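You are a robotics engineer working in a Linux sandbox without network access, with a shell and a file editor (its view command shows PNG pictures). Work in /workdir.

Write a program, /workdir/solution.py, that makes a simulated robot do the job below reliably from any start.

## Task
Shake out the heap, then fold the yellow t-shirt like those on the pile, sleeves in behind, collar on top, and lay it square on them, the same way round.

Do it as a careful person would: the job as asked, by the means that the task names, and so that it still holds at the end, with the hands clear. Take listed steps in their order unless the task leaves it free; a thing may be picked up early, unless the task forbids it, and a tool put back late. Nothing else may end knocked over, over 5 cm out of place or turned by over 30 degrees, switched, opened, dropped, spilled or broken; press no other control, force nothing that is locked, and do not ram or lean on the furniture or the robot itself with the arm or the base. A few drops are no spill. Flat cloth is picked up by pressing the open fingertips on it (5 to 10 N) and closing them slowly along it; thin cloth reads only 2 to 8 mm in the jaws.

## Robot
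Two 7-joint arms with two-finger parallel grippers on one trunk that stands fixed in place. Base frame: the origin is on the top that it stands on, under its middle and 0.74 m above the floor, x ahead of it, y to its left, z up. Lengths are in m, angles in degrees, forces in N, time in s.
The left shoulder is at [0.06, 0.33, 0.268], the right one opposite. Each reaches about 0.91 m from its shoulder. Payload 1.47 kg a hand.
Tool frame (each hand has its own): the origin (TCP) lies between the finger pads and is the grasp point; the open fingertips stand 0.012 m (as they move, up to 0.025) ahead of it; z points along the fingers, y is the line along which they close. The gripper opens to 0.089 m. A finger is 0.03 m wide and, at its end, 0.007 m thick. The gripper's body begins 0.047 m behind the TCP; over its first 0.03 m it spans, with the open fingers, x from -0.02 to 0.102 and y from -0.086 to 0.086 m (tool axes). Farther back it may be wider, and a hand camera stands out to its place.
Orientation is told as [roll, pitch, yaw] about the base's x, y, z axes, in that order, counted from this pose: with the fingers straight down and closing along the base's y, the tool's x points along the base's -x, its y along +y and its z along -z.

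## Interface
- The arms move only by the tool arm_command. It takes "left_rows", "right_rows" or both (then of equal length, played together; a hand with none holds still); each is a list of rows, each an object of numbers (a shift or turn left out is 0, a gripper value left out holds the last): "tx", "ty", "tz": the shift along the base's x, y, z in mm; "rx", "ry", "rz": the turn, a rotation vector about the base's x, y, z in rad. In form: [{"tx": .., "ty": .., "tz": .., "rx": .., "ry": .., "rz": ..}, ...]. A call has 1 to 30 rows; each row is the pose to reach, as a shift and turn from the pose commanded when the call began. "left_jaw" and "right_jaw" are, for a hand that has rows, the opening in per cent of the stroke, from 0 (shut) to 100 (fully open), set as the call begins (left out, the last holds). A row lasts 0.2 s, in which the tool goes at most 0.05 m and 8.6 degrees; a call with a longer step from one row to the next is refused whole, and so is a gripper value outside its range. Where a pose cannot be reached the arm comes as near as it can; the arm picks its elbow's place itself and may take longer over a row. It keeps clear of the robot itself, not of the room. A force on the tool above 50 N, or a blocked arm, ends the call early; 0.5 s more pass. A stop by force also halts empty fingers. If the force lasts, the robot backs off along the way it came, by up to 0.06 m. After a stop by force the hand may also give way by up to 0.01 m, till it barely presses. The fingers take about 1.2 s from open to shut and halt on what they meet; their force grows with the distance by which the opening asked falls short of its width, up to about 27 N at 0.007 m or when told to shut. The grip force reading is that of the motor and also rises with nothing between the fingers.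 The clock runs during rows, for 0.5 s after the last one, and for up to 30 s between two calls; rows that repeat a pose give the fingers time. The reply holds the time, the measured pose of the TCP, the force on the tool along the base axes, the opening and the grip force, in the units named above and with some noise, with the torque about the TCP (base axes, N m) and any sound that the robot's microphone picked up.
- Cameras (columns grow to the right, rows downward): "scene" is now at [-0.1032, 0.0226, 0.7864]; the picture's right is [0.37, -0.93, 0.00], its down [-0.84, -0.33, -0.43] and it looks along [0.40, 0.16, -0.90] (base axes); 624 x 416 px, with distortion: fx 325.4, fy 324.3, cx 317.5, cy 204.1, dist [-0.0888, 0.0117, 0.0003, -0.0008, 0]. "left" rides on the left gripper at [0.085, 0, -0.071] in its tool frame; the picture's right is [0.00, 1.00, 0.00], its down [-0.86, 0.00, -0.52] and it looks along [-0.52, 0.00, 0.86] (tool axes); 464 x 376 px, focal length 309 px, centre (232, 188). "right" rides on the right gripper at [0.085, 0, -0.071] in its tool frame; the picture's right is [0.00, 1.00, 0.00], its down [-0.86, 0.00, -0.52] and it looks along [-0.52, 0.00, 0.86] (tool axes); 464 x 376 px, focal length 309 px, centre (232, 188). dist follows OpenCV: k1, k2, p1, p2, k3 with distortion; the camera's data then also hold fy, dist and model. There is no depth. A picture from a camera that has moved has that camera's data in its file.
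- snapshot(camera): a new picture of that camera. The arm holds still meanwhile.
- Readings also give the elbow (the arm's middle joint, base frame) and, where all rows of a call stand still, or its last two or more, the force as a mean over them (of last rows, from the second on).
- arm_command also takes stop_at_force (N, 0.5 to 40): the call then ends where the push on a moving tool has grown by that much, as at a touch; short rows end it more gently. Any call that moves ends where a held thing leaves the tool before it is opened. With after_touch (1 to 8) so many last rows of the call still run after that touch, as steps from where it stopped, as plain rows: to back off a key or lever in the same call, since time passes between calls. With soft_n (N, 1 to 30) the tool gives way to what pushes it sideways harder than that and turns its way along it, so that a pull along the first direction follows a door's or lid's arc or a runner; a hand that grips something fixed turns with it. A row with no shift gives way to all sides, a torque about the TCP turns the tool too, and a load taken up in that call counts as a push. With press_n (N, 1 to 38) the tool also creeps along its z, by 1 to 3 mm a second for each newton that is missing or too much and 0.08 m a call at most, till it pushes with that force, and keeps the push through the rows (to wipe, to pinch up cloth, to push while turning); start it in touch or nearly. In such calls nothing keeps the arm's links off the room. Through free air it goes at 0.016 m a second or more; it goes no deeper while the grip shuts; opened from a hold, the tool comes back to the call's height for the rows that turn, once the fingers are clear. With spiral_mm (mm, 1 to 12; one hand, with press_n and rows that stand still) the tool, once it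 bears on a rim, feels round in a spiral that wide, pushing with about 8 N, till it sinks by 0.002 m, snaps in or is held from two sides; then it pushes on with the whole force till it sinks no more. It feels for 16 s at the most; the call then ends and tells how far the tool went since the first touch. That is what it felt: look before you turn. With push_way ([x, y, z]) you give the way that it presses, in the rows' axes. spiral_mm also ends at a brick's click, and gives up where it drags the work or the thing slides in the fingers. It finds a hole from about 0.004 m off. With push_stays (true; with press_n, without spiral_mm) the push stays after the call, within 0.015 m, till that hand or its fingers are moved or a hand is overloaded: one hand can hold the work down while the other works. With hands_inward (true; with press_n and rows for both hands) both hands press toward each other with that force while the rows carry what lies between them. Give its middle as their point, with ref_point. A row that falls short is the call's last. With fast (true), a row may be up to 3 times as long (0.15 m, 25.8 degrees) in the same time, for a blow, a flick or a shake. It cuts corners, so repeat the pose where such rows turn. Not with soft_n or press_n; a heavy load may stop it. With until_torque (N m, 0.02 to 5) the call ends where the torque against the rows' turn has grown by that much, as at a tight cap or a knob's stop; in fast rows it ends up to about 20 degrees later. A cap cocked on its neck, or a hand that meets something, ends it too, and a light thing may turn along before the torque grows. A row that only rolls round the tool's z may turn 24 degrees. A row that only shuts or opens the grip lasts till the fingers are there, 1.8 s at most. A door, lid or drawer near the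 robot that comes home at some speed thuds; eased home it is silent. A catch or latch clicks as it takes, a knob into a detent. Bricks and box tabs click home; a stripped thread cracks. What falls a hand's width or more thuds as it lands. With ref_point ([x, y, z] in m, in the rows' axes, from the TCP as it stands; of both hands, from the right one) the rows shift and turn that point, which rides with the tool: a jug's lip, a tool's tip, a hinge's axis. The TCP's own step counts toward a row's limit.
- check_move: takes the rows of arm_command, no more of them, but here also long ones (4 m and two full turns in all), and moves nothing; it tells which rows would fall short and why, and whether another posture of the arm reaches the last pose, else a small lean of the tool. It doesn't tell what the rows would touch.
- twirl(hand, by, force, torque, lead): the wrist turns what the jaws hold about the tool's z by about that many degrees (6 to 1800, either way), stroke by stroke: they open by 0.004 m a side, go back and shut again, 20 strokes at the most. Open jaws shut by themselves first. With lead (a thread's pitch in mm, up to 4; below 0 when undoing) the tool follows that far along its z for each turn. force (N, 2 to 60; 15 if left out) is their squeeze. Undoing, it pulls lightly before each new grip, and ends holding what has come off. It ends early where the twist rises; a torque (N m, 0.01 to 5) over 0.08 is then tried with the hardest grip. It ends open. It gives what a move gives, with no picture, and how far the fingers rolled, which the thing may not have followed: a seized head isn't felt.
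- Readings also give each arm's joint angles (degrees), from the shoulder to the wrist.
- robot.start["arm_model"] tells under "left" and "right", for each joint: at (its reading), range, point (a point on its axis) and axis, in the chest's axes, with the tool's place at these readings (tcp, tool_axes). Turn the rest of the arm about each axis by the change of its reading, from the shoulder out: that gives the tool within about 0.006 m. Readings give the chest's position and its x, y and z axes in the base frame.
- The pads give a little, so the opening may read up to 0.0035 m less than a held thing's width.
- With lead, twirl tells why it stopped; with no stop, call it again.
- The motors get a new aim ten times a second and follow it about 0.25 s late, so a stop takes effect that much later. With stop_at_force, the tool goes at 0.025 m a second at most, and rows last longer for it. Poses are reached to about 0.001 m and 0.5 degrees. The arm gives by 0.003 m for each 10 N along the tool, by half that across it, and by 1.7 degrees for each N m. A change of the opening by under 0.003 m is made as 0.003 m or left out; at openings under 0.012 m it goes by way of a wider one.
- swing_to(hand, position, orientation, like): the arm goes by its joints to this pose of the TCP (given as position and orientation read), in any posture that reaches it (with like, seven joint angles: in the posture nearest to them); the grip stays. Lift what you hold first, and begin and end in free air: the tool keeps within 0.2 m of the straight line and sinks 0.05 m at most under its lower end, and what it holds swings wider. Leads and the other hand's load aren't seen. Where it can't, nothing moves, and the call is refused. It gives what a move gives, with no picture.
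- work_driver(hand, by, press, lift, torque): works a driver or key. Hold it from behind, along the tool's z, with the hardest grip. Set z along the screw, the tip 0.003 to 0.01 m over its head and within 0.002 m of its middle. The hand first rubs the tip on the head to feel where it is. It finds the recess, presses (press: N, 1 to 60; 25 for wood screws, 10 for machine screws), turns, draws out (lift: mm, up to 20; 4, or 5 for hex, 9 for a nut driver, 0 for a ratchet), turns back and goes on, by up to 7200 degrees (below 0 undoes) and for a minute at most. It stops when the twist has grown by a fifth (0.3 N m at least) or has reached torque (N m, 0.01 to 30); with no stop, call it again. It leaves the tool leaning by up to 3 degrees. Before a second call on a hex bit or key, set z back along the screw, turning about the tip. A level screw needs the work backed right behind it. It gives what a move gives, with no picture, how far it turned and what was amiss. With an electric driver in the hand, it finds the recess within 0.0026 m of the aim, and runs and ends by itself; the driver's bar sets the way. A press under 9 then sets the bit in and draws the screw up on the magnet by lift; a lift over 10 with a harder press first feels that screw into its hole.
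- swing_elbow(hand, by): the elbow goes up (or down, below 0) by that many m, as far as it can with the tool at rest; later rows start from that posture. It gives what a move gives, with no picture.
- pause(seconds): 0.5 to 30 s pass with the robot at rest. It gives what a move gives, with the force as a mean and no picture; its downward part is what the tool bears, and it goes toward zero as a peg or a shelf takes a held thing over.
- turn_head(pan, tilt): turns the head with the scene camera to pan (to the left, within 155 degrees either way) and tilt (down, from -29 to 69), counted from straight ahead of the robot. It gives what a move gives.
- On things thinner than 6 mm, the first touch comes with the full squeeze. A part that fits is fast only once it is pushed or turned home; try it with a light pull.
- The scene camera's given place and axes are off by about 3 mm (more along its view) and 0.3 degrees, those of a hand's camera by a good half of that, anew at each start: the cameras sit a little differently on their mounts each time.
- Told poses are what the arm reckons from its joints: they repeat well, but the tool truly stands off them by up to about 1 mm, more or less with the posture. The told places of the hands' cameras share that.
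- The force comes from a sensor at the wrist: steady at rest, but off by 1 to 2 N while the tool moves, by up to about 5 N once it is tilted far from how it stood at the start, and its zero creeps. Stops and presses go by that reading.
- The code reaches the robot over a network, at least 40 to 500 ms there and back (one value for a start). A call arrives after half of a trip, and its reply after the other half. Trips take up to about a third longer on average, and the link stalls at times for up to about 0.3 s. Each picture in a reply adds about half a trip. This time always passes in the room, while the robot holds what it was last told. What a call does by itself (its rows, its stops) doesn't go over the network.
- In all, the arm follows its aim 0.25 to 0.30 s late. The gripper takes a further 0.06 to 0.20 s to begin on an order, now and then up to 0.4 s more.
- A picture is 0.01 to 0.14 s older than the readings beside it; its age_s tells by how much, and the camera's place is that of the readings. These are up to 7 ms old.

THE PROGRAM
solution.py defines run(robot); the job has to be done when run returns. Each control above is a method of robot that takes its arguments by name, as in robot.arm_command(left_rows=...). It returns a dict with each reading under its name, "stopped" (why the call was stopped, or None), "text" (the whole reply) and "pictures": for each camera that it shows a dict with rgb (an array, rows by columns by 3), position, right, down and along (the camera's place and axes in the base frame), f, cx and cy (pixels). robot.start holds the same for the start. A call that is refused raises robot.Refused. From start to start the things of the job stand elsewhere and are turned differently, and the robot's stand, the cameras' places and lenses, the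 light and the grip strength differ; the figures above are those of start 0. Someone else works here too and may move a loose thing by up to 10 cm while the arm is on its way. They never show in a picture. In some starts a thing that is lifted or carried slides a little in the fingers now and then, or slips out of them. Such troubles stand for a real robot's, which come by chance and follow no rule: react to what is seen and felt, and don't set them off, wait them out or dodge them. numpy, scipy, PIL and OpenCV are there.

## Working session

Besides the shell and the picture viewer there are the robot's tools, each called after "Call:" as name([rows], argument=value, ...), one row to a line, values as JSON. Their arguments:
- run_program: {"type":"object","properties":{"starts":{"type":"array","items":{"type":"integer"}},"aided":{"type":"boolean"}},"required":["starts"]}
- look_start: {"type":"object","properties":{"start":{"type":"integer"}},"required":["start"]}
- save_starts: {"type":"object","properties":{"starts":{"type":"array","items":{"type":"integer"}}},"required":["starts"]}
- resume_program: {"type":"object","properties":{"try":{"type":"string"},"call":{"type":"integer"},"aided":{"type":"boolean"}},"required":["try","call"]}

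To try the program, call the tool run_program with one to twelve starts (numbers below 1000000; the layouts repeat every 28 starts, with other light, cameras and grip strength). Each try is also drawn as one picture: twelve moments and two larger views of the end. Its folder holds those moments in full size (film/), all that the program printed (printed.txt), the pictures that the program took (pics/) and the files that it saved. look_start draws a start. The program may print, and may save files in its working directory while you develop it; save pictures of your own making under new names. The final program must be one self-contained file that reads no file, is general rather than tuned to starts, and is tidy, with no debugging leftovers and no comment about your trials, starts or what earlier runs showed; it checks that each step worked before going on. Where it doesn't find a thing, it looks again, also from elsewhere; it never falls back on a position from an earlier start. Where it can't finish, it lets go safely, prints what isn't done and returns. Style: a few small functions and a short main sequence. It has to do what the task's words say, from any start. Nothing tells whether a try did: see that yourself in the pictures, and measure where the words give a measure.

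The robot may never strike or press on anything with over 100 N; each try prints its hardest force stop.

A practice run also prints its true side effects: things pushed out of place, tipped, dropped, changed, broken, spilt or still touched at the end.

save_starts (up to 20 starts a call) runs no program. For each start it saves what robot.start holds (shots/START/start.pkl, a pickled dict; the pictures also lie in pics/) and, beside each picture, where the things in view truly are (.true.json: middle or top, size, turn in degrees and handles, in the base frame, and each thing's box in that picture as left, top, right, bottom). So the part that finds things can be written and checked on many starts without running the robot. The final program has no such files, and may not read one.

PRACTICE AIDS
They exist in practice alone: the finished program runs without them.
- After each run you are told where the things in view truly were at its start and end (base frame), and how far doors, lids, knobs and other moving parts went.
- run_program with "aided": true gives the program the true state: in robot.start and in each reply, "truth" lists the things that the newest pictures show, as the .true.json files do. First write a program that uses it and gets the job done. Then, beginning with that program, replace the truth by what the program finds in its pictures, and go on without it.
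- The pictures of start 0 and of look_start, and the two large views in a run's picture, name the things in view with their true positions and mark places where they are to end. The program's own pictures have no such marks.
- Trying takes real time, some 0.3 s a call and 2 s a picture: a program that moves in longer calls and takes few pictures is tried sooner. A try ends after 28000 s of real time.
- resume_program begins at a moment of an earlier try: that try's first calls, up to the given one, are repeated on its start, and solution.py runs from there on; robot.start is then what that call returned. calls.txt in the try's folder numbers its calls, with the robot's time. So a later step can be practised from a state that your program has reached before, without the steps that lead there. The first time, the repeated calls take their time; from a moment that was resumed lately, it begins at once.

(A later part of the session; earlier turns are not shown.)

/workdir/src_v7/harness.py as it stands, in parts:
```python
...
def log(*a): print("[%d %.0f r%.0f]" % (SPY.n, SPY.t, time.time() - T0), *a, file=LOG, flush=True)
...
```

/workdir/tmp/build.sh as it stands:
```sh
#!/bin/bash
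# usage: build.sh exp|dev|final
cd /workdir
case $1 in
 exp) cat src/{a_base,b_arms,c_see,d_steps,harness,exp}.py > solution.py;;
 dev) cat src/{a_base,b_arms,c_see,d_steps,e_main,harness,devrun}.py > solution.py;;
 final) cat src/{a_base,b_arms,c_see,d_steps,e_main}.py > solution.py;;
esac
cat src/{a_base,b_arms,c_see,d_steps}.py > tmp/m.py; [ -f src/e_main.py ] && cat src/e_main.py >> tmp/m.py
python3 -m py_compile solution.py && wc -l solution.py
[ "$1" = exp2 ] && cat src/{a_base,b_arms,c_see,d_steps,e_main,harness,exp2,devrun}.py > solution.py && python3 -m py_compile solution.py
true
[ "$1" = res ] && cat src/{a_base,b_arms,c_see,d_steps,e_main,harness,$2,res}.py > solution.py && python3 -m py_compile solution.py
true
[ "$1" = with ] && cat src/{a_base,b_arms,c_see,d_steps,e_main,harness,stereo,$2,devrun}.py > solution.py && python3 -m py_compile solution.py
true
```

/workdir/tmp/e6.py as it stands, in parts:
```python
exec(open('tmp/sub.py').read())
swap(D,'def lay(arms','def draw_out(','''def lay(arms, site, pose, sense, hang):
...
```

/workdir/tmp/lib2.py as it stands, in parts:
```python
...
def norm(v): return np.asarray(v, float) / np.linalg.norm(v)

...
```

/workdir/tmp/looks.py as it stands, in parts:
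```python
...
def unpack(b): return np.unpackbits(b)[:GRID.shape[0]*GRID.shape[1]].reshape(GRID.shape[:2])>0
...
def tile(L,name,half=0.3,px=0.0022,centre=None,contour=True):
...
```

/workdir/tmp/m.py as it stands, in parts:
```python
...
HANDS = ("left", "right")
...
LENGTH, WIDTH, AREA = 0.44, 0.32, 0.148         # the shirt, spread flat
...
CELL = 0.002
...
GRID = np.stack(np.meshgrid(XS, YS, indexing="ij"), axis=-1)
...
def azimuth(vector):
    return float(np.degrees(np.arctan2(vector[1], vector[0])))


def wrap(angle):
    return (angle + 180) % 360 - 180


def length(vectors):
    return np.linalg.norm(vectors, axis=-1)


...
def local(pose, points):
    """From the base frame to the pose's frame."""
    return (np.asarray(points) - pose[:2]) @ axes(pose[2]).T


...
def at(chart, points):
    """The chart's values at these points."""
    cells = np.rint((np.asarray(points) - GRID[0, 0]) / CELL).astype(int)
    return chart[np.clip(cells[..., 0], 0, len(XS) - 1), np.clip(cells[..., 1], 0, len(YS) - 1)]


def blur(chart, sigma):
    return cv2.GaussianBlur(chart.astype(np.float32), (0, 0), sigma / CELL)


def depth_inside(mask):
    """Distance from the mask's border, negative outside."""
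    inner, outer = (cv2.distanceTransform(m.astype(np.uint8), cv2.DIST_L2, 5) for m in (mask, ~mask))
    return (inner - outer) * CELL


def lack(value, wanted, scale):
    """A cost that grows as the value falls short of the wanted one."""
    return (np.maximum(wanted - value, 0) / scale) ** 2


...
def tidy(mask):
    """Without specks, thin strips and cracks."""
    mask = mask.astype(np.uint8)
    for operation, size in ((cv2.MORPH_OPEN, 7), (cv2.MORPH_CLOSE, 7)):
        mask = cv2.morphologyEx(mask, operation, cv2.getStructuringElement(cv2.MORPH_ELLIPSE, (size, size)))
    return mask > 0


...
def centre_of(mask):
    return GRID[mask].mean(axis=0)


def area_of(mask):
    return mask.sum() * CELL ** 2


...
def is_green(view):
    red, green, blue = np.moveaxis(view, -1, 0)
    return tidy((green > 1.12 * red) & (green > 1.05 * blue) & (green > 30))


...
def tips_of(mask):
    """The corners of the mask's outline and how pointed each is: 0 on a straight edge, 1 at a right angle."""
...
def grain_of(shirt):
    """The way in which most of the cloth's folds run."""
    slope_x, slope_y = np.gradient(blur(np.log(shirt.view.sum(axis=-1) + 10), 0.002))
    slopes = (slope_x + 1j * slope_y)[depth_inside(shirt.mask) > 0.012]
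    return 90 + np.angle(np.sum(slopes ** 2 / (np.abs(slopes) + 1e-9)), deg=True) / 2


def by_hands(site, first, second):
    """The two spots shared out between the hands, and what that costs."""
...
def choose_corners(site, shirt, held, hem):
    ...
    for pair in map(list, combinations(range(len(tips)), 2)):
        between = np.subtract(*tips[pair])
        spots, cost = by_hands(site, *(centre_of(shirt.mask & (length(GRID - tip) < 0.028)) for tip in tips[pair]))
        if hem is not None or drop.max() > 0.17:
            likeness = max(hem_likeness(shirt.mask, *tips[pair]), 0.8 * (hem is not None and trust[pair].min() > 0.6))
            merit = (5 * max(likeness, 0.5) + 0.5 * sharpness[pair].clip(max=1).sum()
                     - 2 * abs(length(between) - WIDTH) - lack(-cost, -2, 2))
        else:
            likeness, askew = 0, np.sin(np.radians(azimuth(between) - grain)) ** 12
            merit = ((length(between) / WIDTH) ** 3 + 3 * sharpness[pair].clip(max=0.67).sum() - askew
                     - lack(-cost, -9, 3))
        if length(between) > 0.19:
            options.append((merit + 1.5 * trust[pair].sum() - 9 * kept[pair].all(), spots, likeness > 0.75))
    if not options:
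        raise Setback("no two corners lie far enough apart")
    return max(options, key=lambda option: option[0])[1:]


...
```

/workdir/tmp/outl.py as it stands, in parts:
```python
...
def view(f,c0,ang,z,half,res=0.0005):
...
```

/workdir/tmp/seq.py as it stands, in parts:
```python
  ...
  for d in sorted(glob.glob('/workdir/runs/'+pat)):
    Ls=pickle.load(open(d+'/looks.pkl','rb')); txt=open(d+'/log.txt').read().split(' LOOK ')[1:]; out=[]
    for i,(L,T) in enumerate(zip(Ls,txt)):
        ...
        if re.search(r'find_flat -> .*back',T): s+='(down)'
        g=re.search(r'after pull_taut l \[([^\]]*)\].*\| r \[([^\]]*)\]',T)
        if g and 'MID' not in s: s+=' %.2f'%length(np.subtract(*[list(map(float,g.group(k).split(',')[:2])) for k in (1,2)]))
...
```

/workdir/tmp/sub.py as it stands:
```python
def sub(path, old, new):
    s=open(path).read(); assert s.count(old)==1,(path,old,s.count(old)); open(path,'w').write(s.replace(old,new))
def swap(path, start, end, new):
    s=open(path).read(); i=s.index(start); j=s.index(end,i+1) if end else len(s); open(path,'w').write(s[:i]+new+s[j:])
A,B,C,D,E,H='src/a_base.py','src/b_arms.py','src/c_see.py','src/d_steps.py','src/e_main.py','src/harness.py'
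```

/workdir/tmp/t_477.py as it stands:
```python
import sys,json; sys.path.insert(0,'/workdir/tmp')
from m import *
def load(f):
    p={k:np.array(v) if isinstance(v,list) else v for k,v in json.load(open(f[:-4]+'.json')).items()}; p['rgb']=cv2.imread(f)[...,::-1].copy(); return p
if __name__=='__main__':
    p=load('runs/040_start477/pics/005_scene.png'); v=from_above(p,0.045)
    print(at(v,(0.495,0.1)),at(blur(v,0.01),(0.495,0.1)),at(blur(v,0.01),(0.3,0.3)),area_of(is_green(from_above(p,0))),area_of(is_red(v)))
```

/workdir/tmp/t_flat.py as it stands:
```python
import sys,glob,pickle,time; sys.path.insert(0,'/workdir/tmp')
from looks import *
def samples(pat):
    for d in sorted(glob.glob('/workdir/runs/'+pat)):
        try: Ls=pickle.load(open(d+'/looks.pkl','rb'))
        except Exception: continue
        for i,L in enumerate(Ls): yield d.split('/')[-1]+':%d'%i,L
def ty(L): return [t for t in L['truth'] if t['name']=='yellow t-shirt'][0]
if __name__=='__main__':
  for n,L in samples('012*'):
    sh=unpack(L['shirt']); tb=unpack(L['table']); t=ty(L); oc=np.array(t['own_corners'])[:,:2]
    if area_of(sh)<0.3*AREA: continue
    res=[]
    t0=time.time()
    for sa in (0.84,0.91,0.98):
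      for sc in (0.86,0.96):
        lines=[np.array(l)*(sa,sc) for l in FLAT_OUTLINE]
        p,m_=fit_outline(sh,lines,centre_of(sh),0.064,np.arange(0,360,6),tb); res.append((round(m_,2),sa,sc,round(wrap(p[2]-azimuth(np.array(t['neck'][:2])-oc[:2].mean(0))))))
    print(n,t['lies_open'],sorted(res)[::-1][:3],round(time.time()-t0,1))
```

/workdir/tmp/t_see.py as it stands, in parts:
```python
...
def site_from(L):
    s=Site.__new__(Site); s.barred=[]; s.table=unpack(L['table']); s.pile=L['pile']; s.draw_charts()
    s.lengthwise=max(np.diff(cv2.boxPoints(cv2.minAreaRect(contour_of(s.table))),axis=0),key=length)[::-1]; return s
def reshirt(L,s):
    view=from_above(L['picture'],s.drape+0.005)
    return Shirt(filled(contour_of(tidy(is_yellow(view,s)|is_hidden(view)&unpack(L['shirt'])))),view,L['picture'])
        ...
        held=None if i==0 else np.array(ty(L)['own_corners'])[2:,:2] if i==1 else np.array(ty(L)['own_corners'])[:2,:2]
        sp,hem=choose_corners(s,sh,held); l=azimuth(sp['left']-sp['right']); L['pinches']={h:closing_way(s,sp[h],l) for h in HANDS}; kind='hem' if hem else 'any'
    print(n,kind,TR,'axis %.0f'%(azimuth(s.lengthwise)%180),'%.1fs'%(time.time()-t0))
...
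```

View /workdir/tmp/a.png

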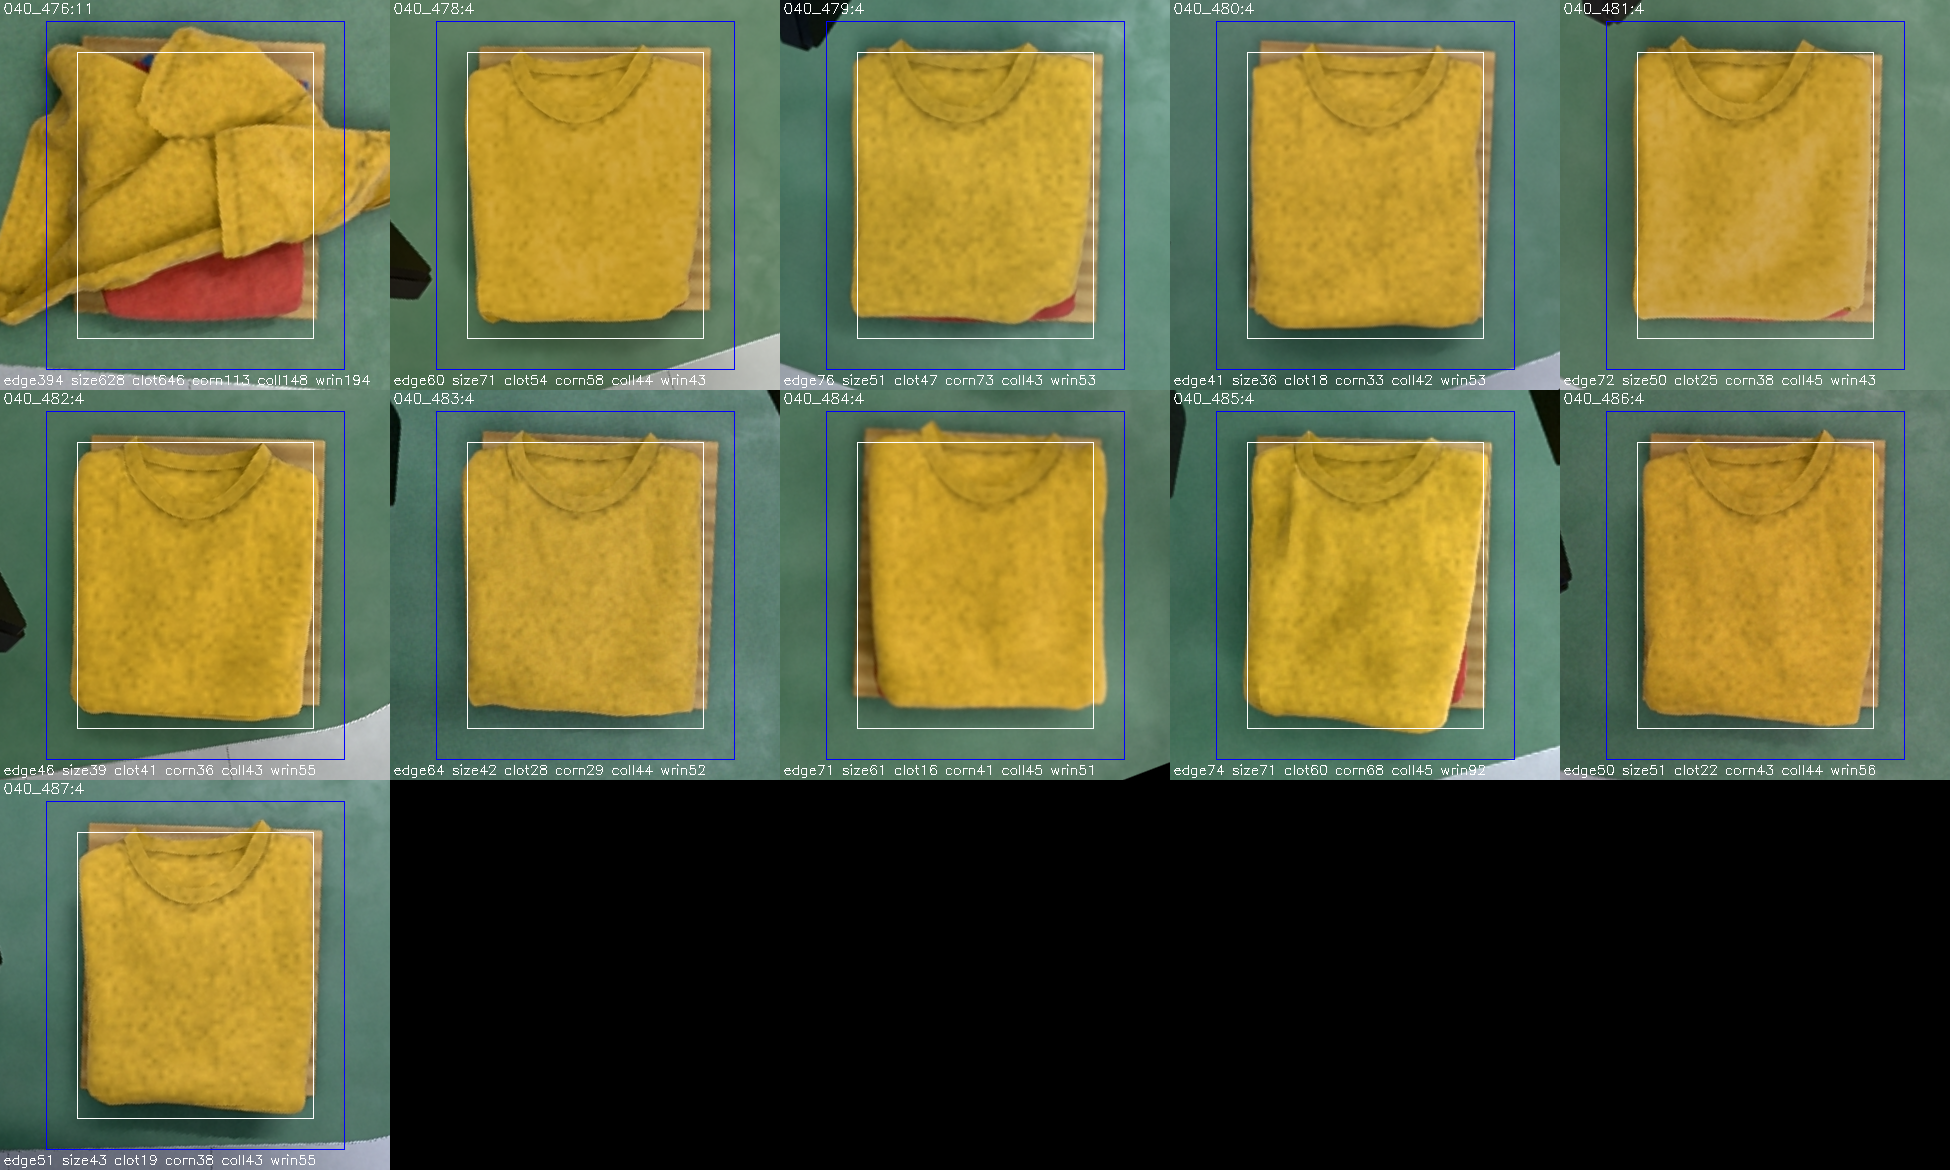

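```bash
cd /workdir; cat > tmp/t_col.py <<'E'
import sys,glob,json,pickle; sys.path.insert(0,'/workdir/tmp')
from t_477 import *
seen={}
for f in sorted(glob.glob('runs/*_start*/pics/000_scene.png')+glob.glob('shots/*/pics/000_scene.png')):
    k=int(f.split('/')[1].split('start')[-1]); seen[k]=f
rows=[]
for k,f in sorted(seen.items()):
    im=cv2.blur(cv2.imread(f)[...,::-1].astype(np.float32),(3,3))+1; r,g,b=np.moveaxis(im,-1,0)
    loose=(g>1.0*r)&(g>1.0*b)&(2*g>1.15*(r+b))&(g>30)
    loose=cv2.erode(loose.astype(np.uint8),np.ones((7,7)))>0
    white=(im.min(-1)>110)&(im.max(-1)<250)&(im.max(-1)<1.25*im.min(-1))&~loose
    gr,gb=g/r,g/b; gg=2*g/(r+b)
    rows.append([k,loose.sum(),*np.percentile(gr[loose],[3,50]),*np.percentile(gb[loose],[3,50]),np.percentile(gg[loose],3),np.median(gr[white]),np.median(gb[white]),np.percentile(gg[white],90)])
R=np.array(rows); np.set_printoptions(suppress=True,precision=2,linewidth=150); print(len(R))
print('k n gr3 gr50 gb3 gb50 gg3 wgr wgb wgg90')
for c in (3,5,6): print(R[np.argsort(R[:,c])[:5]])
for c in (7,8,9): print(R[np.argsort(-R[:,c])[:4]])
print(R[np.argsort(R[:,7])[:4]]); print(np.median(R,0))
pickle.dump(seen,open('tmp/seen.pkl','wb'))
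E
python3 tmp/t_col.py
cat > tmp/t_heap.py <<'E'
import sys; sys.path.insert(0,'/workdir/tmp')
from t_see import *
ims=[]
for n,L in samples(sys.argv[1]):
    if not n.endswith(':0'): continue
    s=site_from(L); sh=reshirt(L,s); tips,sharp=tips_of(sh.mask); print(n,'grain',round(grain_of(sh)))
    for t,q in zip(tips,sharp): print('  ',t.round(3),round(float(q),2),[round(float(at(s.pinch_cost[h],t)),1) for h in HANDS])
    im=tile(L,n,half=0.16,px=0.0007); ims.append(im)
cv2.imwrite('/workdir/tmp/a.png',np.hstack(ims))
E
python3 tmp/t_heap.py '0[34]*_start4[47][86]'
```

```text
226
k n gr3 gr50 gb3 gb50 gg3 wgr wgb wgg90
[[  477.   66479.       1.09     1.18     1.31     1.42     1.2      0.88     1.08     0.97]
 [  170.   68220.       1.13     1.24     1.26     1.37     1.19     0.91     1.05     0.98]
 [  262.   72354.       1.16     1.25     1.2      1.26     1.19     0.94     1.       0.99]
 [  411.   66469.       1.14     1.26     1.23     1.31     1.19     0.92     1.02     0.98]
 [  314.   56960.       1.17     1.27     1.24     1.33     1.2      0.94     1.03     0.99]]
[[  341.   69659.       1.42     1.58     1.04     1.09     1.21     1.09     0.89     1.  ]
 [   10.   65157.       1.31     1.4      1.07     1.1      1.18     1.03     0.91     0.98]
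 [  130.   79738.       1.32     1.42     1.07     1.11     1.19     1.04     0.92     0.99]
 [  208.   56953.       1.36     1.5      1.08     1.12     1.2      1.06     0.9      0.99]
 [  297.   77866.       1.34     1.42     1.09     1.12     1.2      1.05     0.93     1.  ]]
[[  481.   70175.       1.21     1.33     1.14     1.23     1.18     0.98     0.98     1.  ]
 [   10.   65157.       1.31     1.4      1.07     1.1      1.18     1.03     0.91     0.98]
 [  117.   82028.       1.28     1.44     1.09     1.16     1.18     1.03     0.94     1.  ]
 [  282.   65344.       1.22     1.32     1.15     1.19     1.18     0.98     0.96     0.99]
 [  392.   64934.       1.26     1.36     1.12     1.16     1.18     0.99     0.93     0.98]]
[[  261.   56099.       1.53     1.69     1.12     1.2      1.29     1.14     0.93     1.03]
 [  479.   79140.       1.42     1.57     1.08     1.13     1.23     1.09     0.92     1.01]
 [    5.   56016.       1.41     1.56     1.08     1.13     1.22     1.09     0.92     1.01]
 [  341.   69659.       1.42     1.58     1.04     1.09     1.21     1.09     0.89     1.  ]]
[[  477.   66479.       1.09     1.18     1.31     1.42     1.2      0.88     1.08     0.97]
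 [  123.   50312.       1.18     1.33     1.28     1.4      1.23     0.95     1.06     1.01]
 [  344.   53013.       1.2      1.32     1.29     1.39     1.24     0.93     1.06     1.  ]
 [  174.   55417.       1.22     1.3      1.27     1.35     1.25     0.97     1.06     1.03]]
[[  272.   58319.       1.29     1.38     1.26     1.33     1.28     1.01     1.05     1.04]
 [  420.   60477.       1.31     1.42     1.17     1.27     1.25     1.03     1.       1.04]
 [    2.   62253.       1.27     1.38     1.18     1.26     1.23     1.01     1.01     1.04]
 [  261.   56099.       1.53     1.69     1.12     1.2      1.29     1.14     0.93     1.03]]
[[  477.   66479.       1.09     1.18     1.31     1.42     1.2      0.88     1.08     0.97]
 [  170.   68220.       1.13     1.24     1.26     1.37     1.19     0.91     1.05     0.98]
 [  411.   66469.       1.14     1.26     1.23     1.31     1.19     0.92     1.02     0.98]
 [  344.   53013.       1.2      1.32     1.29     1.39     1.24     0.93     1.06     1.  ]]
[  289.   69240.5      1.29     1.4      1.17     1.24     1.22     1.01     0.98     1.01]
037_start446:0 grain 27
   [0.168 0.104] 0.88 [1.2, 1.5]
   [ 0.22  -0.136] 0.84 [0.3, 0.0]
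   [ 0.32  -0.008] 0.82 [1.7, 1.7]
   [0.278 0.072] 0.71 [4.0, 4.0]
   [ 0.292 -0.082] 0.58 [0.0, 0.0]
   [ 0.134 -0.086] 0.5 [0.5, 0.3]
039_start448:0 grain 8
   [0.202 0.216] 0.92 [2.9, 6.7]
   [0.32 0.08] 0.85 [0.8, 0.8]
   [ 0.192 -0.026] 0.77 [0.0, 0.0]
   [0.274 0.008] 0.63 [0.0, 0.0]
   [0.312 0.13 ] 0.55 [3.0, 3.0]
   [0.118 0.05 ] 0.47 [1.5, 1.5]
040_start476:0 grain 11
   [0.198 0.218] 0.95 [3.3, 6.9]
   [0.316 0.084] 0.89 [0.8, 0.8]
   [ 0.188 -0.024] 0.8 [0.0, 0.0]
   [0.268 0.01 ] 0.6 [0.0, 0.0]
   [0.306 0.136] 0.48 [3.0, 3.0]
   [0.116 0.048] 0.43 [1.6, 1.6]
040_start478:0 grain 5
   [0.27 0.28] 0.85 [0.7, 5.2]
   [0.38  0.136] 0.79 [0.7, 0.7]
   [0.244 0.036] 0.79 [0.0, 0.0]
   [0.382 0.192] 0.67 [2.3, 2.4]
   [0.328 0.066] 0.57 [0.0, 0.0]
   [0.198 0.064] 0.49 [0.0, 0.0]
   [0.174 0.116] 0.44 [0.0, 0.8]
```

View /workdir/tmp/a.png

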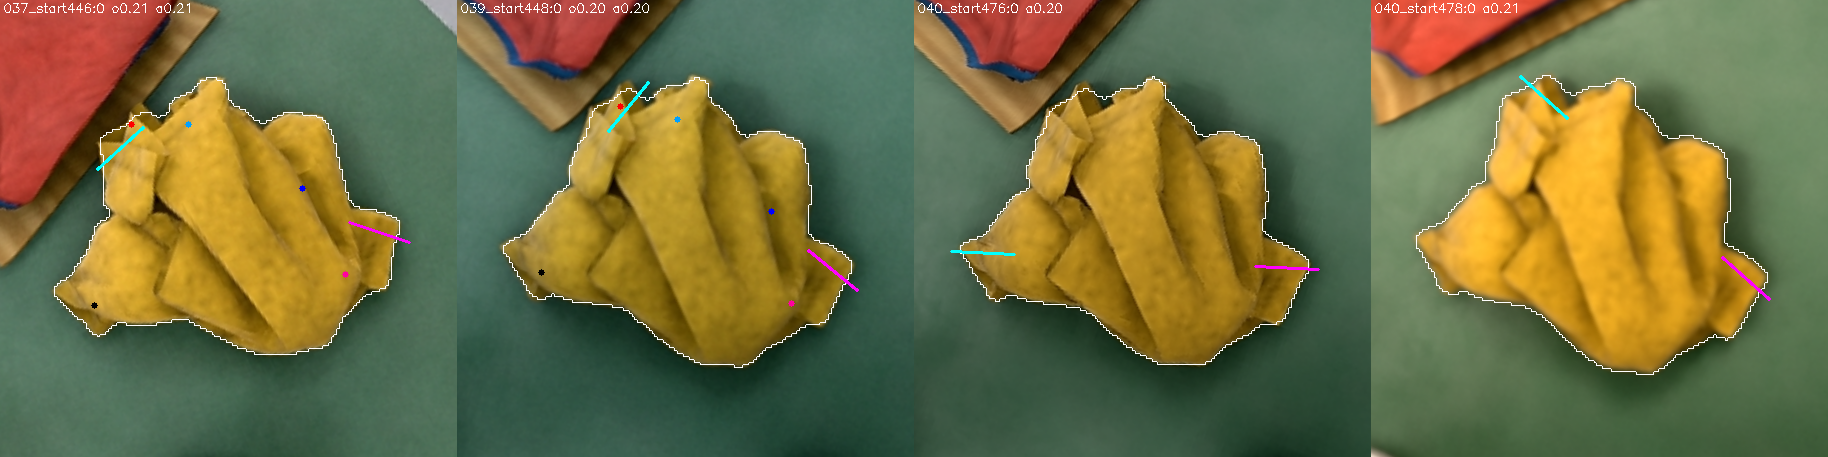

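```bash
cd /workdir; ls runs/*/looks.pkl | cut -d/ -f2 | cut -d_ -f1 | uniq -c | tr '\n' ' '; cat > tmp/mk_looks.py <<'E'
"""cache of every look: masks, views (cropped by packbits) and labels"""
import sys,re; sys.path.insert(0,'/workdir/tmp')
from t_see import *
part=int(sys.argv[1]); out=[]
lay={}
dirs=sorted(glob.glob('/workdir/runs/*_start*'))
for d in dirs:
    try: L=pickle.load(open(d+'/looks.pkl','rb'))[0]
    except Exception: continue
    if L['truth'] and d.split('/')[-1]>'013':
        t=ty(L)
        if t['lies_open']<0.23: lay[int(d.split('start')[-1])%28]=np.array([*t['own_corners'],t['neck']])[:,:2]
for j,d in enumerate(dirs):
    if j%2!=part or d.split('/')[-1]<'013': continue
    try: L=pickle.load(open(d+'/looks.pkl','rb'))[0]
    except Exception: continue
    k=int(d.split('start')[-1])%28
    if k not in lay or abs(L['picture']['along'][2])<0.95: continue
    s=site_from(L); sh=reshirt(L,s)
    if not 0.17<area_of(sh.mask)/AREA<0.25: continue
    C=np.array([*ty(L)['own_corners'],ty(L)['neck']])[:,:2] if L['truth'] else lay[k]
    tips,sharp=tips_of(sh.mask)
    sp=[centre_of(sh.mask&(length(GRID-t)<0.028)) for t in tips]
    cost={(a,b):by_hands(s,sp[a],sp[b])[1] for a,b in combinations(range(len(tips)),2)}
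    out.append(dict(name=d.split('/')[-1],tips=tips,sharp=sharp,grain=grain_of(sh),cost=cost,C=C,centre=centre_of(sh.mask)))
pickle.dump(out,open('/workdir/tmp/heaps%d.pkl'%part,'wb')); print(len(out))
E
(python3 tmp/mk_looks.py 0 &) ; python3 tmp/mk_looks.py 1; sleep 5
```

```text
      6 012      12 013      12 016      12 017       7 018       6 019       8 021      12 022       8 023      12 024      12 025      12 026       1 027      12 030       1 031      12 032      12 033      12 034      12 035      12 036      12 037      12 039      11 040 110
110
```

```bash
cd /workdir; cat > tmp/t_margin.py <<'E'
import sys,pickle; sys.path.insert(0,'/workdir/tmp')
from m import *
H=pickle.load(open('tmp/heaps0.pkl','rb'))+pickle.load(open('tmp/heaps1.pkl','rb'))
rel=[]
for h in H:
    C=h['C']; ax=azimuth(C[2]-C[3]); pose=np.array([*C[2],ax]); h['loc']=local(pose,h['tips'])
    h['s0']=length(h['loc']-(0.005,0.0)); h['s1']=length(h['loc']-local(pose,C[3])-(-0.01,-0.035))
    h['g']=wrap(2*(h['grain']-ax))/2
print('grain rel',np.percentile([h['g'] for h in H],[0,2,10,50,90,98,100]).round())
print('s0 dist',np.percentile([h['s0'].min() for h in H],[50,90,98,100]).round(3),'s1',np.percentile([h['s1'].min() for h in H],[50,90,98,100]).round(3))
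print('s0 sharp',np.percentile([h['sharp'][h['s0'].argmin()] for h in H],[0,2,10,50,90]).round(2),'s1',np.percentile([h['sharp'][h['s1'].argmin()] for h in H],[0,2,10,50,90]).round(2))
print('len',np.percentile([length(h['tips'][h['s0'].argmin()]-h['tips'][h['s1'].argmin()]) for h in H],[0,2,10,50,90,100]).round(3))
def margins(f,least=0.19):
    out=[]
    for h in H:
        good,bad,who=-9,-9,None
        for (a,b),c in h['cost'].items():
            v=h['tips'][a]-h['tips'][b]
            if length(v)<=least: continue
            m_=f(length(v),h['sharp'][[a,b]],wrap(2*(azimuth(v)-h['grain']))/2,c)
            ok=any(h['s0'][i]<0.035 and h['s1'][j]<0.04 for i,j in((a,b),(b,a)))
            if ok: good=max(good,m_)
            elif m_>bad: bad,who=m_,h['loc'][[a,b]].round(2).tolist()
        out.append((round(float(good-bad),2),h['name'],who))
    return sorted(out)
S=lambda a:np.sin(np.radians(a))
if __name__=='__main__':
  for nm,f in dict(now=lambda l,s,a,c:(l/WIDTH)**3+3*s.clip(max=.67).sum()-S(a)**12-lack(-c,-9,3),
     w2=lambda l,s,a,c:(l/WIDTH)**3+3*s.clip(max=.67).sum()-2*S(a)**8-lack(-c,-9,3),
     w3=lambda l,s,a,c:(l/WIDTH)**3+2*s.clip(max=.6).sum()-2*S(a)**8-lack(-c,-9,3)).items():
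    r=margins(f); print(nm,np.percentile([x[0] for x in r],[0,1,5,20,50]))
    for x in r[:7]: print('   ',x)
  A=np.vstack([np.c_[h['loc'],h['sharp']] for h in H]); im=np.zeros((600,600,3),np.uint8)
  for x,y,s in A: cv2.circle(im,(int(450+x*1800),int(300-y*1800)),2,(int(255*(1-min(s,1))),int(255*min(s,1)),int(255*min(s,1))),-1)
  cv2.imwrite('tmp/a.png',im)
  for c in ((0,0),(-0.05,0.12),(-0.2,-0.03),(-0.04,-0.04),(-0.19,0.06),(-0.12,-0.07)):
    k=length(A[:,:2]-c)<0.035; print(c,k.sum(),A[k].mean(0).round(3),np.percentile(A[k,2],[0,10,50,90,100]).round(2) if k.any() else '')
E
python3 tmp/t_margin.py
```

```text
grain rel [-36. -33. -32. -30. -28. -26. -25.]
s0 dist [0.015 0.02  0.026 0.031] s1 [0.014 0.017 0.019 0.02 ]
s0 sharp [0.48 0.54 0.62 0.76 0.84] s1 [0.7  0.72 0.74 0.79 0.84]
len [0.195 0.197 0.202 0.207 0.211 0.22 ]
now [-0.05    0.0738  0.2395  0.42    0.5   ]
    (-0.05, '040_start476', [[-0.02, 0.13], [-0.19, -0.05]])
    (0.07, '024_start224', [[-0.02, -0.05], [-0.2, 0.06]])
    (0.07, '037_start420', [[-0.02, -0.05], [-0.19, 0.06]])
    (0.09, '034_start364', [[-0.02, -0.05], [-0.2, 0.06]])
    (0.13, '025_start252', [[-0.02, -0.05], [-0.19, 0.06]])
    (0.14, '034_start362', [[-0.02, 0.13], [-0.03, -0.06]])
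    (0.17, '036_start392', [[-0.02, 0.13], [-0.18, -0.05]])
w2 [-0.04   -0.01    0.1895  0.39    0.49  ]
    (-0.04, '024_start224', [[-0.02, -0.05], [-0.2, 0.06]])
    (-0.03, '037_start420', [[-0.02, -0.05], [-0.19, 0.06]])
    (-0.01, '030_start315', [[-0.02, -0.05], [-0.19, 0.05]])
    (-0.01, '034_start364', [[-0.02, -0.05], [-0.2, 0.06]])
    (0.03, '025_start252', [[-0.02, -0.05], [-0.19, 0.06]])
    (0.06, '040_start476', [[-0.02, -0.05], [-0.2, 0.06]])
    (0.07, '026_start287', [[-0.03, -0.05], [-0.19, 0.05]])
w3 [-0.1    -0.0781  0.02    0.09    0.15  ]
    (-0.1, '026_start291', [[0.01, -0.01], [-0.19, 0.06]])
    (-0.09, '030_start315', [[-0.02, -0.05], [-0.19, 0.05]])
    (-0.08, '024_start224', [[-0.02, -0.05], [-0.2, 0.06]])
    (-0.07, '037_start420', [[-0.02, -0.05], [-0.19, 0.06]])
    (-0.05, '034_start364', [[-0.02, -0.05], [-0.2, 0.06]])
    (-0.03, '034_start362', [[0.01, 0.02], [-0.2, 0.05]])
    (-0.02, '025_start252', [[-0.02, -0.05], [-0.19, 0.06]])
(0, 0) 220 [ 0.014 -0.009  0.752] [0.48 0.62 0.76 0.84 0.91]
(-0.05, 0.12) 219 [-0.021  0.128  0.895] [0.79 0.85 0.89 0.94 0.99]
(-0.2, -0.03) 234 [-0.19  -0.045  0.766] [0.31 0.73 0.79 0.84 0.89]
(-0.04, -0.04) 220 [-0.024 -0.056  0.858] [0.7  0.79 0.86 0.92 1.  ]
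(-0.19, 0.06) 219 [-0.195  0.054  0.461] [0.39 0.42 0.46 0.5  0.54]
(-0.12, -0.07) 220 [-0.103 -0.077  0.609] [0.53 0.56 0.61 0.66 0.7 ]
```

View /workdir/tmp/a.png

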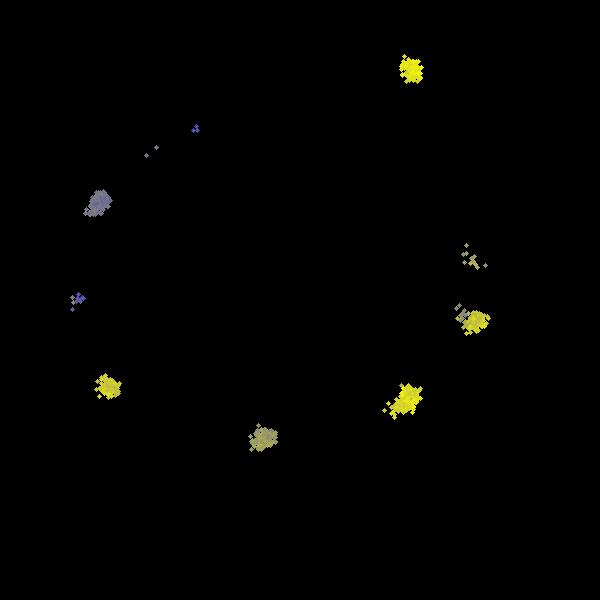

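```bash
cd /workdir; cat > tmp/t_m2.py <<'E'
import sys; sys.path.insert(0,'/workdir/tmp')
from t_margin import *
Cc=lambda a:np.cos(np.radians(a))
res=[]
for a in (2,3):
 for c in (0.6,0.67):
  for b in (0.5,1,1.5):
   for p in (2,4):
    f=lambda l,s,an,co:(l/WIDTH)**3+a*s.clip(max=c).sum()-b*Cc(2*an)**p-lack(-co,-9,3)
    r=margins(f); res.append((r[0][0],r[2][0],r[110][0],a,c,b,p,r[0][1:]))
for x in sorted(res)[::-1][:10]: print(x)
E
python3 tmp/t_m2.py; cat > tmp/t_cuff.py <<'E'
import sys; sys.path.insert(0,'/workdir/tmp')
from t_see import *
ims=[]
for pat in ('040_start476','037_start420','034_start364','030_start315'):
  for n,L in samples(pat):
    s=site_from(L); sh=reshirt(L,s); view=sh.view
    red, green, blue = (blur(channel, 0.0015) + 1 for channel in np.moveaxis(view, -1, 0))
    hue = (green - blue) / np.maximum(red - blue, 1)
    rough = (blue < 0.68 * red) & (hue > 0.55) & (hue < 1.05) & (red > 30)
    core = depth_inside(rough) > 0.015
    vivid = red / np.median(red[core]) - 1.8 * (blue / red - np.median((blue / red)[core]))
    c=np.rint((centre_of(sh.mask)-GRID[0,0])/CELL).astype(int); sl=np.s_[c[0]+90:c[0]-70:-1,c[1]+80:c[1]-80:-1]
    g=lambda x:np.dstack([x*255.]*3).clip(0,255)
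    ims.append(np.hstack([x[sl] for x in (view[...,::-1],g(rough),g(rough*(hue>min(np.percentile(hue[core], 30), 0.76) - 0.055)),g(rough*(vivid>0.56)),g(sh.mask*0.7+0.3*(np.abs(s.from_pile)<0.032)))]).astype(np.uint8))
    break
cv2.imwrite('tmp/a.png',cv2.resize(np.vstack(ims),None,fx=1.6,fy=1.6))
E
python3 tmp/t_cuff.py
```

```text
grain rel [-36. -33. -32. -30. -28. -26. -25.]
s0 dist [0.015 0.02  0.026 0.031] s1 [0.014 0.017 0.019 0.02 ]
s0 sharp [0.48 0.54 0.62 0.76 0.84] s1 [0.7  0.72 0.74 0.79 0.84]
len [0.195 0.197 0.202 0.207 0.211 0.22 ]
(0.34, 0.41, 0.88, 3, 0.67, 1.5, 2, ('034_start364', [[-0.02, 0.13], [-0.2, 0.06]]))
(0.3, 0.34, 0.87, 2, 0.67, 1.5, 2, ('034_start364', [[-0.02, 0.13], [-0.2, 0.06]]))
(0.27, 0.32, 0.91, 3, 0.6, 1.5, 2, ('035_start369', [[-0.02, 0.13], [-0.2, 0.05]]))
(0.24, 0.28, 0.56, 3, 0.6, 1, 2, ('040_start476', [[-0.02, 0.13], [-0.19, -0.05]]))
(0.21, 0.29, 0.55, 2, 0.67, 1, 2, ('040_start476', [[-0.02, 0.13], [-0.19, -0.05]]))
(0.2, 0.23, 0.91, 2, 0.6, 1.5, 2, ('035_start369', [[-0.02, 0.13], [-0.2, 0.05]]))
(0.19, 0.23, 0.55, 2, 0.6, 1, 2, ('035_start369', [[-0.02, 0.13], [-0.2, 0.05]]))
(0.18, 0.24, 0.69, 3, 0.6, 1.5, 4, ('034_start364', [[-0.02, 0.13], [-0.2, 0.06]]))
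(0.14, 0.19, 0.68, 2, 0.6, 1.5, 4, ('034_start364', [[-0.02, 0.13], [-0.2, 0.06]]))
(0.14, 0.19, 0.67, 2, 0.67, 1.5, 4, ('034_start364', [[-0.02, 0.13], [-0.2, 0.06]]))
```

View /workdir/tmp/a.png

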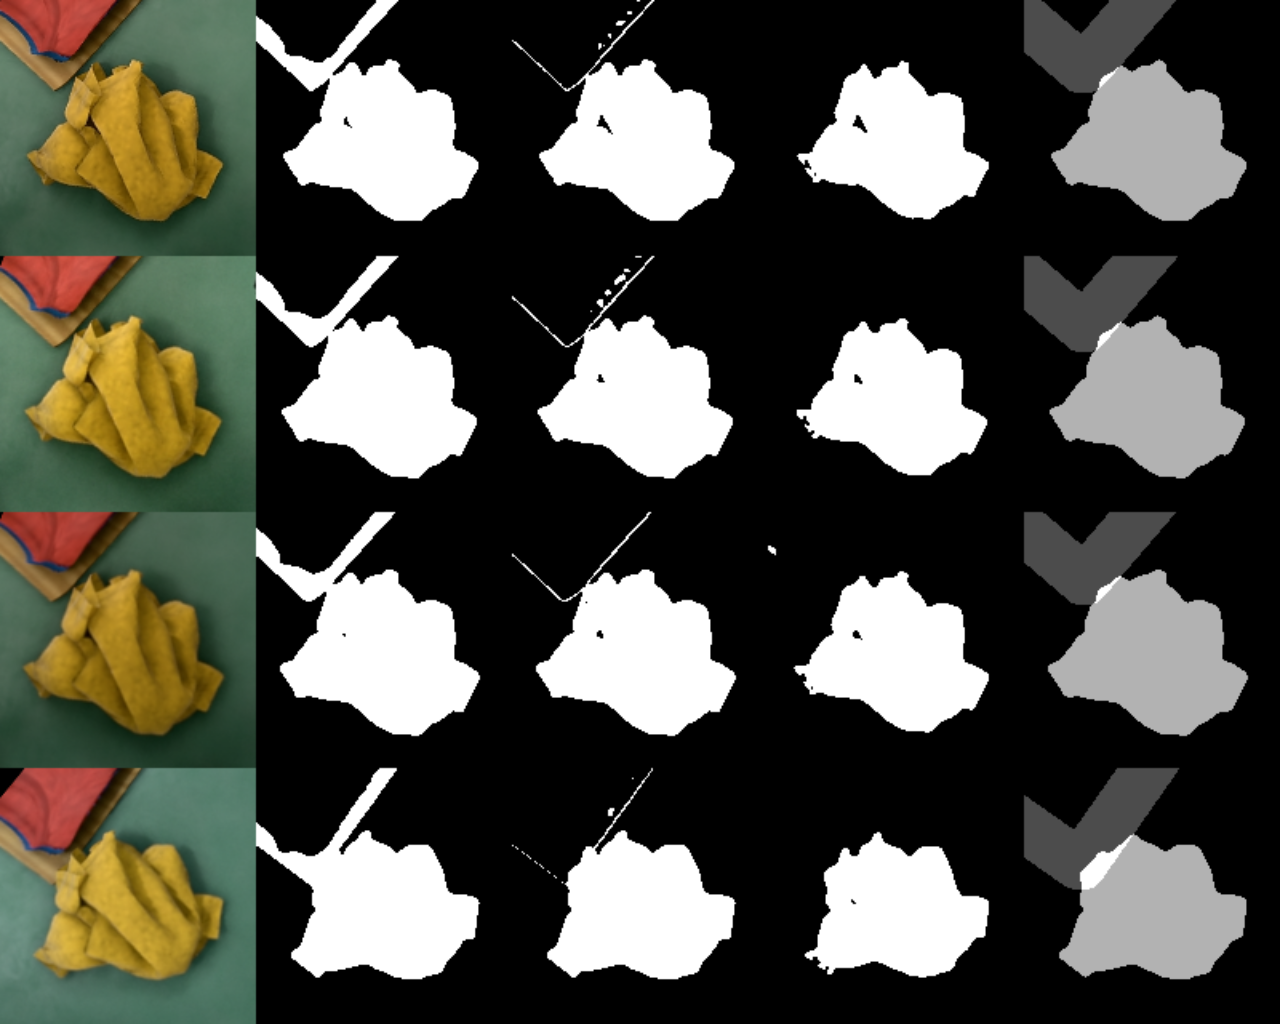

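```bash
cd /workdir; cat > tmp/e.py <<'E'
exec(open('tmp/sub.py').read())
sub(D,'''            likeness, askew = 0, np.sin(np.radians(azimuth(between) - grain)) ** 12
            merit = ((length(between) / WIDTH) ** 3 + 3 * sharpness[pair].clip(max=0.67).sum() - askew
                     - lack(-cost, -9, 3))
''','''            likeness, one_fold = 0, np.cos(np.radians(2 * (azimuth(between) - grain))) ** 2 * (length(between) < 0.27)
            merit = ((length(between) / WIDTH) ** 3 + 3 * sharpness[pair].clip(max=0.67).sum() - 1.5 * one_fold
                     - lack(-cost, -9, 3))
''')
sub(C,"tidy((green > 1.12 * red) & (green > 1.05 * blue) & (green > 30))","tidy((green > np.maximum(red, blue)) & (green > 0.56 * (red + blue)) & (green > 30))")
E
python3 tmp/e.py; bash tmp/build.sh final
cat > tmp/mk_gen.py <<'E'
import sys,re; sys.path.insert(0,'/workdir/tmp')
from t_see import *
part=int(sys.argv[1]); out=[]
for j,d in enumerate(sorted(glob.glob('/workdir/runs/*_start*'))):
    if j%2!=part or d.split('/')[-1]<'013': continue
    try: Ls=pickle.load(open(d+'/looks.pkl','rb')); txt=open(d+'/log.txt').read().split(' LOOK ')[1:]
    except Exception: continue
    for i in range(1,min(len(Ls),len(txt))):
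        L,P,PT=Ls[i],Ls[i-1],txt[i-1]
        if not L['truth'] or abs(L['picture']['along'][2])<0.95: continue
        try: t=ty(L)
        except IndexError: continue
        if area_of(unpack(L['shirt']))<0.42*AREA: continue
        g=re.search(r'after pull_taut l \[([^\]]*)\].*\| r \[([^\]]*)\]',PT); p=re.search(r'plan_lay -> \[\[([^\]]*)\], (-?1)',PT)
        if not('choose_corners' in PT and g and p and 'SETBACK' not in PT): continue
        span=length(np.subtract(*[list(map(float,g.group(k).split(',')[:2])) for k in (1,2)])); pose=np.array(eval(p.group(1)))
        s=site_from(L); sh=reshirt(L,s); C=np.array([*t['own_corners'],t['neck']])[:,:2]
        prev='?'
        if P['truth'] and P['pinches']:
            PC=np.array([*ty(P)['own_corners'],ty(P)['neck']])[:,:2]
            prev=[(['H0','H1','S0','S1','N'][dd.argmin()] if dd.min()<0.06 else '?') for dd in (length(PC-P['pinches'][h][:2]) for h in HANDS)]
        tips,sharp=tips_of(sh.mask); sp=[centre_of(sh.mask&(length(GRID-t)<0.028)) for t in tips]
        cost={(a,b):by_hands(s,sp[a],sp[b])[1] for a,b in combinations(range(len(tips)),2)}
        out.append(dict(name=d.split('/')[-1].replace('start','')+':%d'%i,i=i,mask=np.packbits(sh.mask),table=L['table'],pile=L['pile'],C=C,span=span,pose=pose,sense=int(p.group(2)),prev=prev,tips=tips,sharp=sharp,cost=cost,area=area_of(sh.mask)/AREA,
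            picture=L['picture'],folded='choose_corners' not in txt[i]))
pickle.dump(out,open('/workdir/tmp/gen%d.pkl'%part,'wb')); print(len(out))
E
(python3 tmp/mk_gen.py 0 &) ; python3 tmp/mk_gen.py 1; sleep 10; python3 - <<'E'
import pickle,numpy as np
from collections import defaultdict
G=pickle.load(open('tmp/gen0.pkl','rb'))+pickle.load(open('tmp/gen1.pkl','rb'))
T=defaultdict(list)
for g in G:
    p=g['prev']; k=''.join(sorted(x[0] for x in p))
    if k=='HS': k+='diag' if g['span']>0.42 else 'side'
    d=np.linalg.norm(g['tips'][:,None]-g['C'][:2],axis=-1); a,b=d.argmin(0); ok=a!=b and d.min(0).max()<0.06
    T[k].append((g['span'],g['area'],ok,g['cost'][min(a,b),max(a,b)] if ok else np.nan,g['folded']))
for k,v in T.items():
    v=np.array(v,float); print(k,len(v),'span',np.percentile(v[:,0],[5,50,95]).round(2),'area',np.percentile(v[:,1],[5,50,95]).round(2),'hem among tips %.2f'%v[:,2].mean(),'cost',np.nanpercentile(v[:,3],[25,50,75,90]).round(1) if v[:,2].any() else '','folded %.2f'%v[:,4].mean())
E
```

```text
1077 solution.py
249
258
SS 156 span [0.41 0.43 0.45] area [0.54 0.64 0.69] hem among tips 1.00 cost [0.  0.  0.2 0.8] folded 0.01
HH 181 span [0.27 0.29 0.3 ] area [0.69 0.81 0.92] hem among tips 0.92 cost [2.6 5.3 6.9 8. ] folded 0.86
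NS 30 span [0.2  0.29 0.31] area [0.57 0.75 0.83] hem among tips 0.70 cost [0.2 1.9 4.3 7.6] folded 0.20
HN 29 span [0.34 0.42 0.46] area [0.47 0.57 0.67] hem among tips 0.97 cost [1.1 3.  4.3 7. ] folded 0.03
?S 20 span [0.3  0.37 0.42] area [0.46 0.6  0.79] hem among tips 0.30 cost [0.2 0.6 1.2 2. ] folded 0.10
HSdiag 16 span [0.43 0.48 0.51] area [0.5  0.58 0.69] hem among tips 0.06 cost [0.4 0.4 0.4 0.4] folded 0.06
HSside 41 span [0.3  0.34 0.37] area [0.6  0.81 0.87] hem among tips 0.73 cost [0.8 2.8 4.7 6.9] folded 0.39
?H 17 span [0.26 0.32 0.43] area [0.44 0.57 0.71] hem among tips 0.47 cost [0.2 0.6 2.  5. ] folded 0.00
?N 6 span [0.24 0.33 0.4 ] area [0.48 0.57 0.63] hem among tips 0.00 cost  folded 0.00
?? 11 span [0.27 0.39 0.45] area [0.43 0.48 0.57] hem among tips 0.27 cost [2.6 5.1 6.7 7.7] folded 0.00
```

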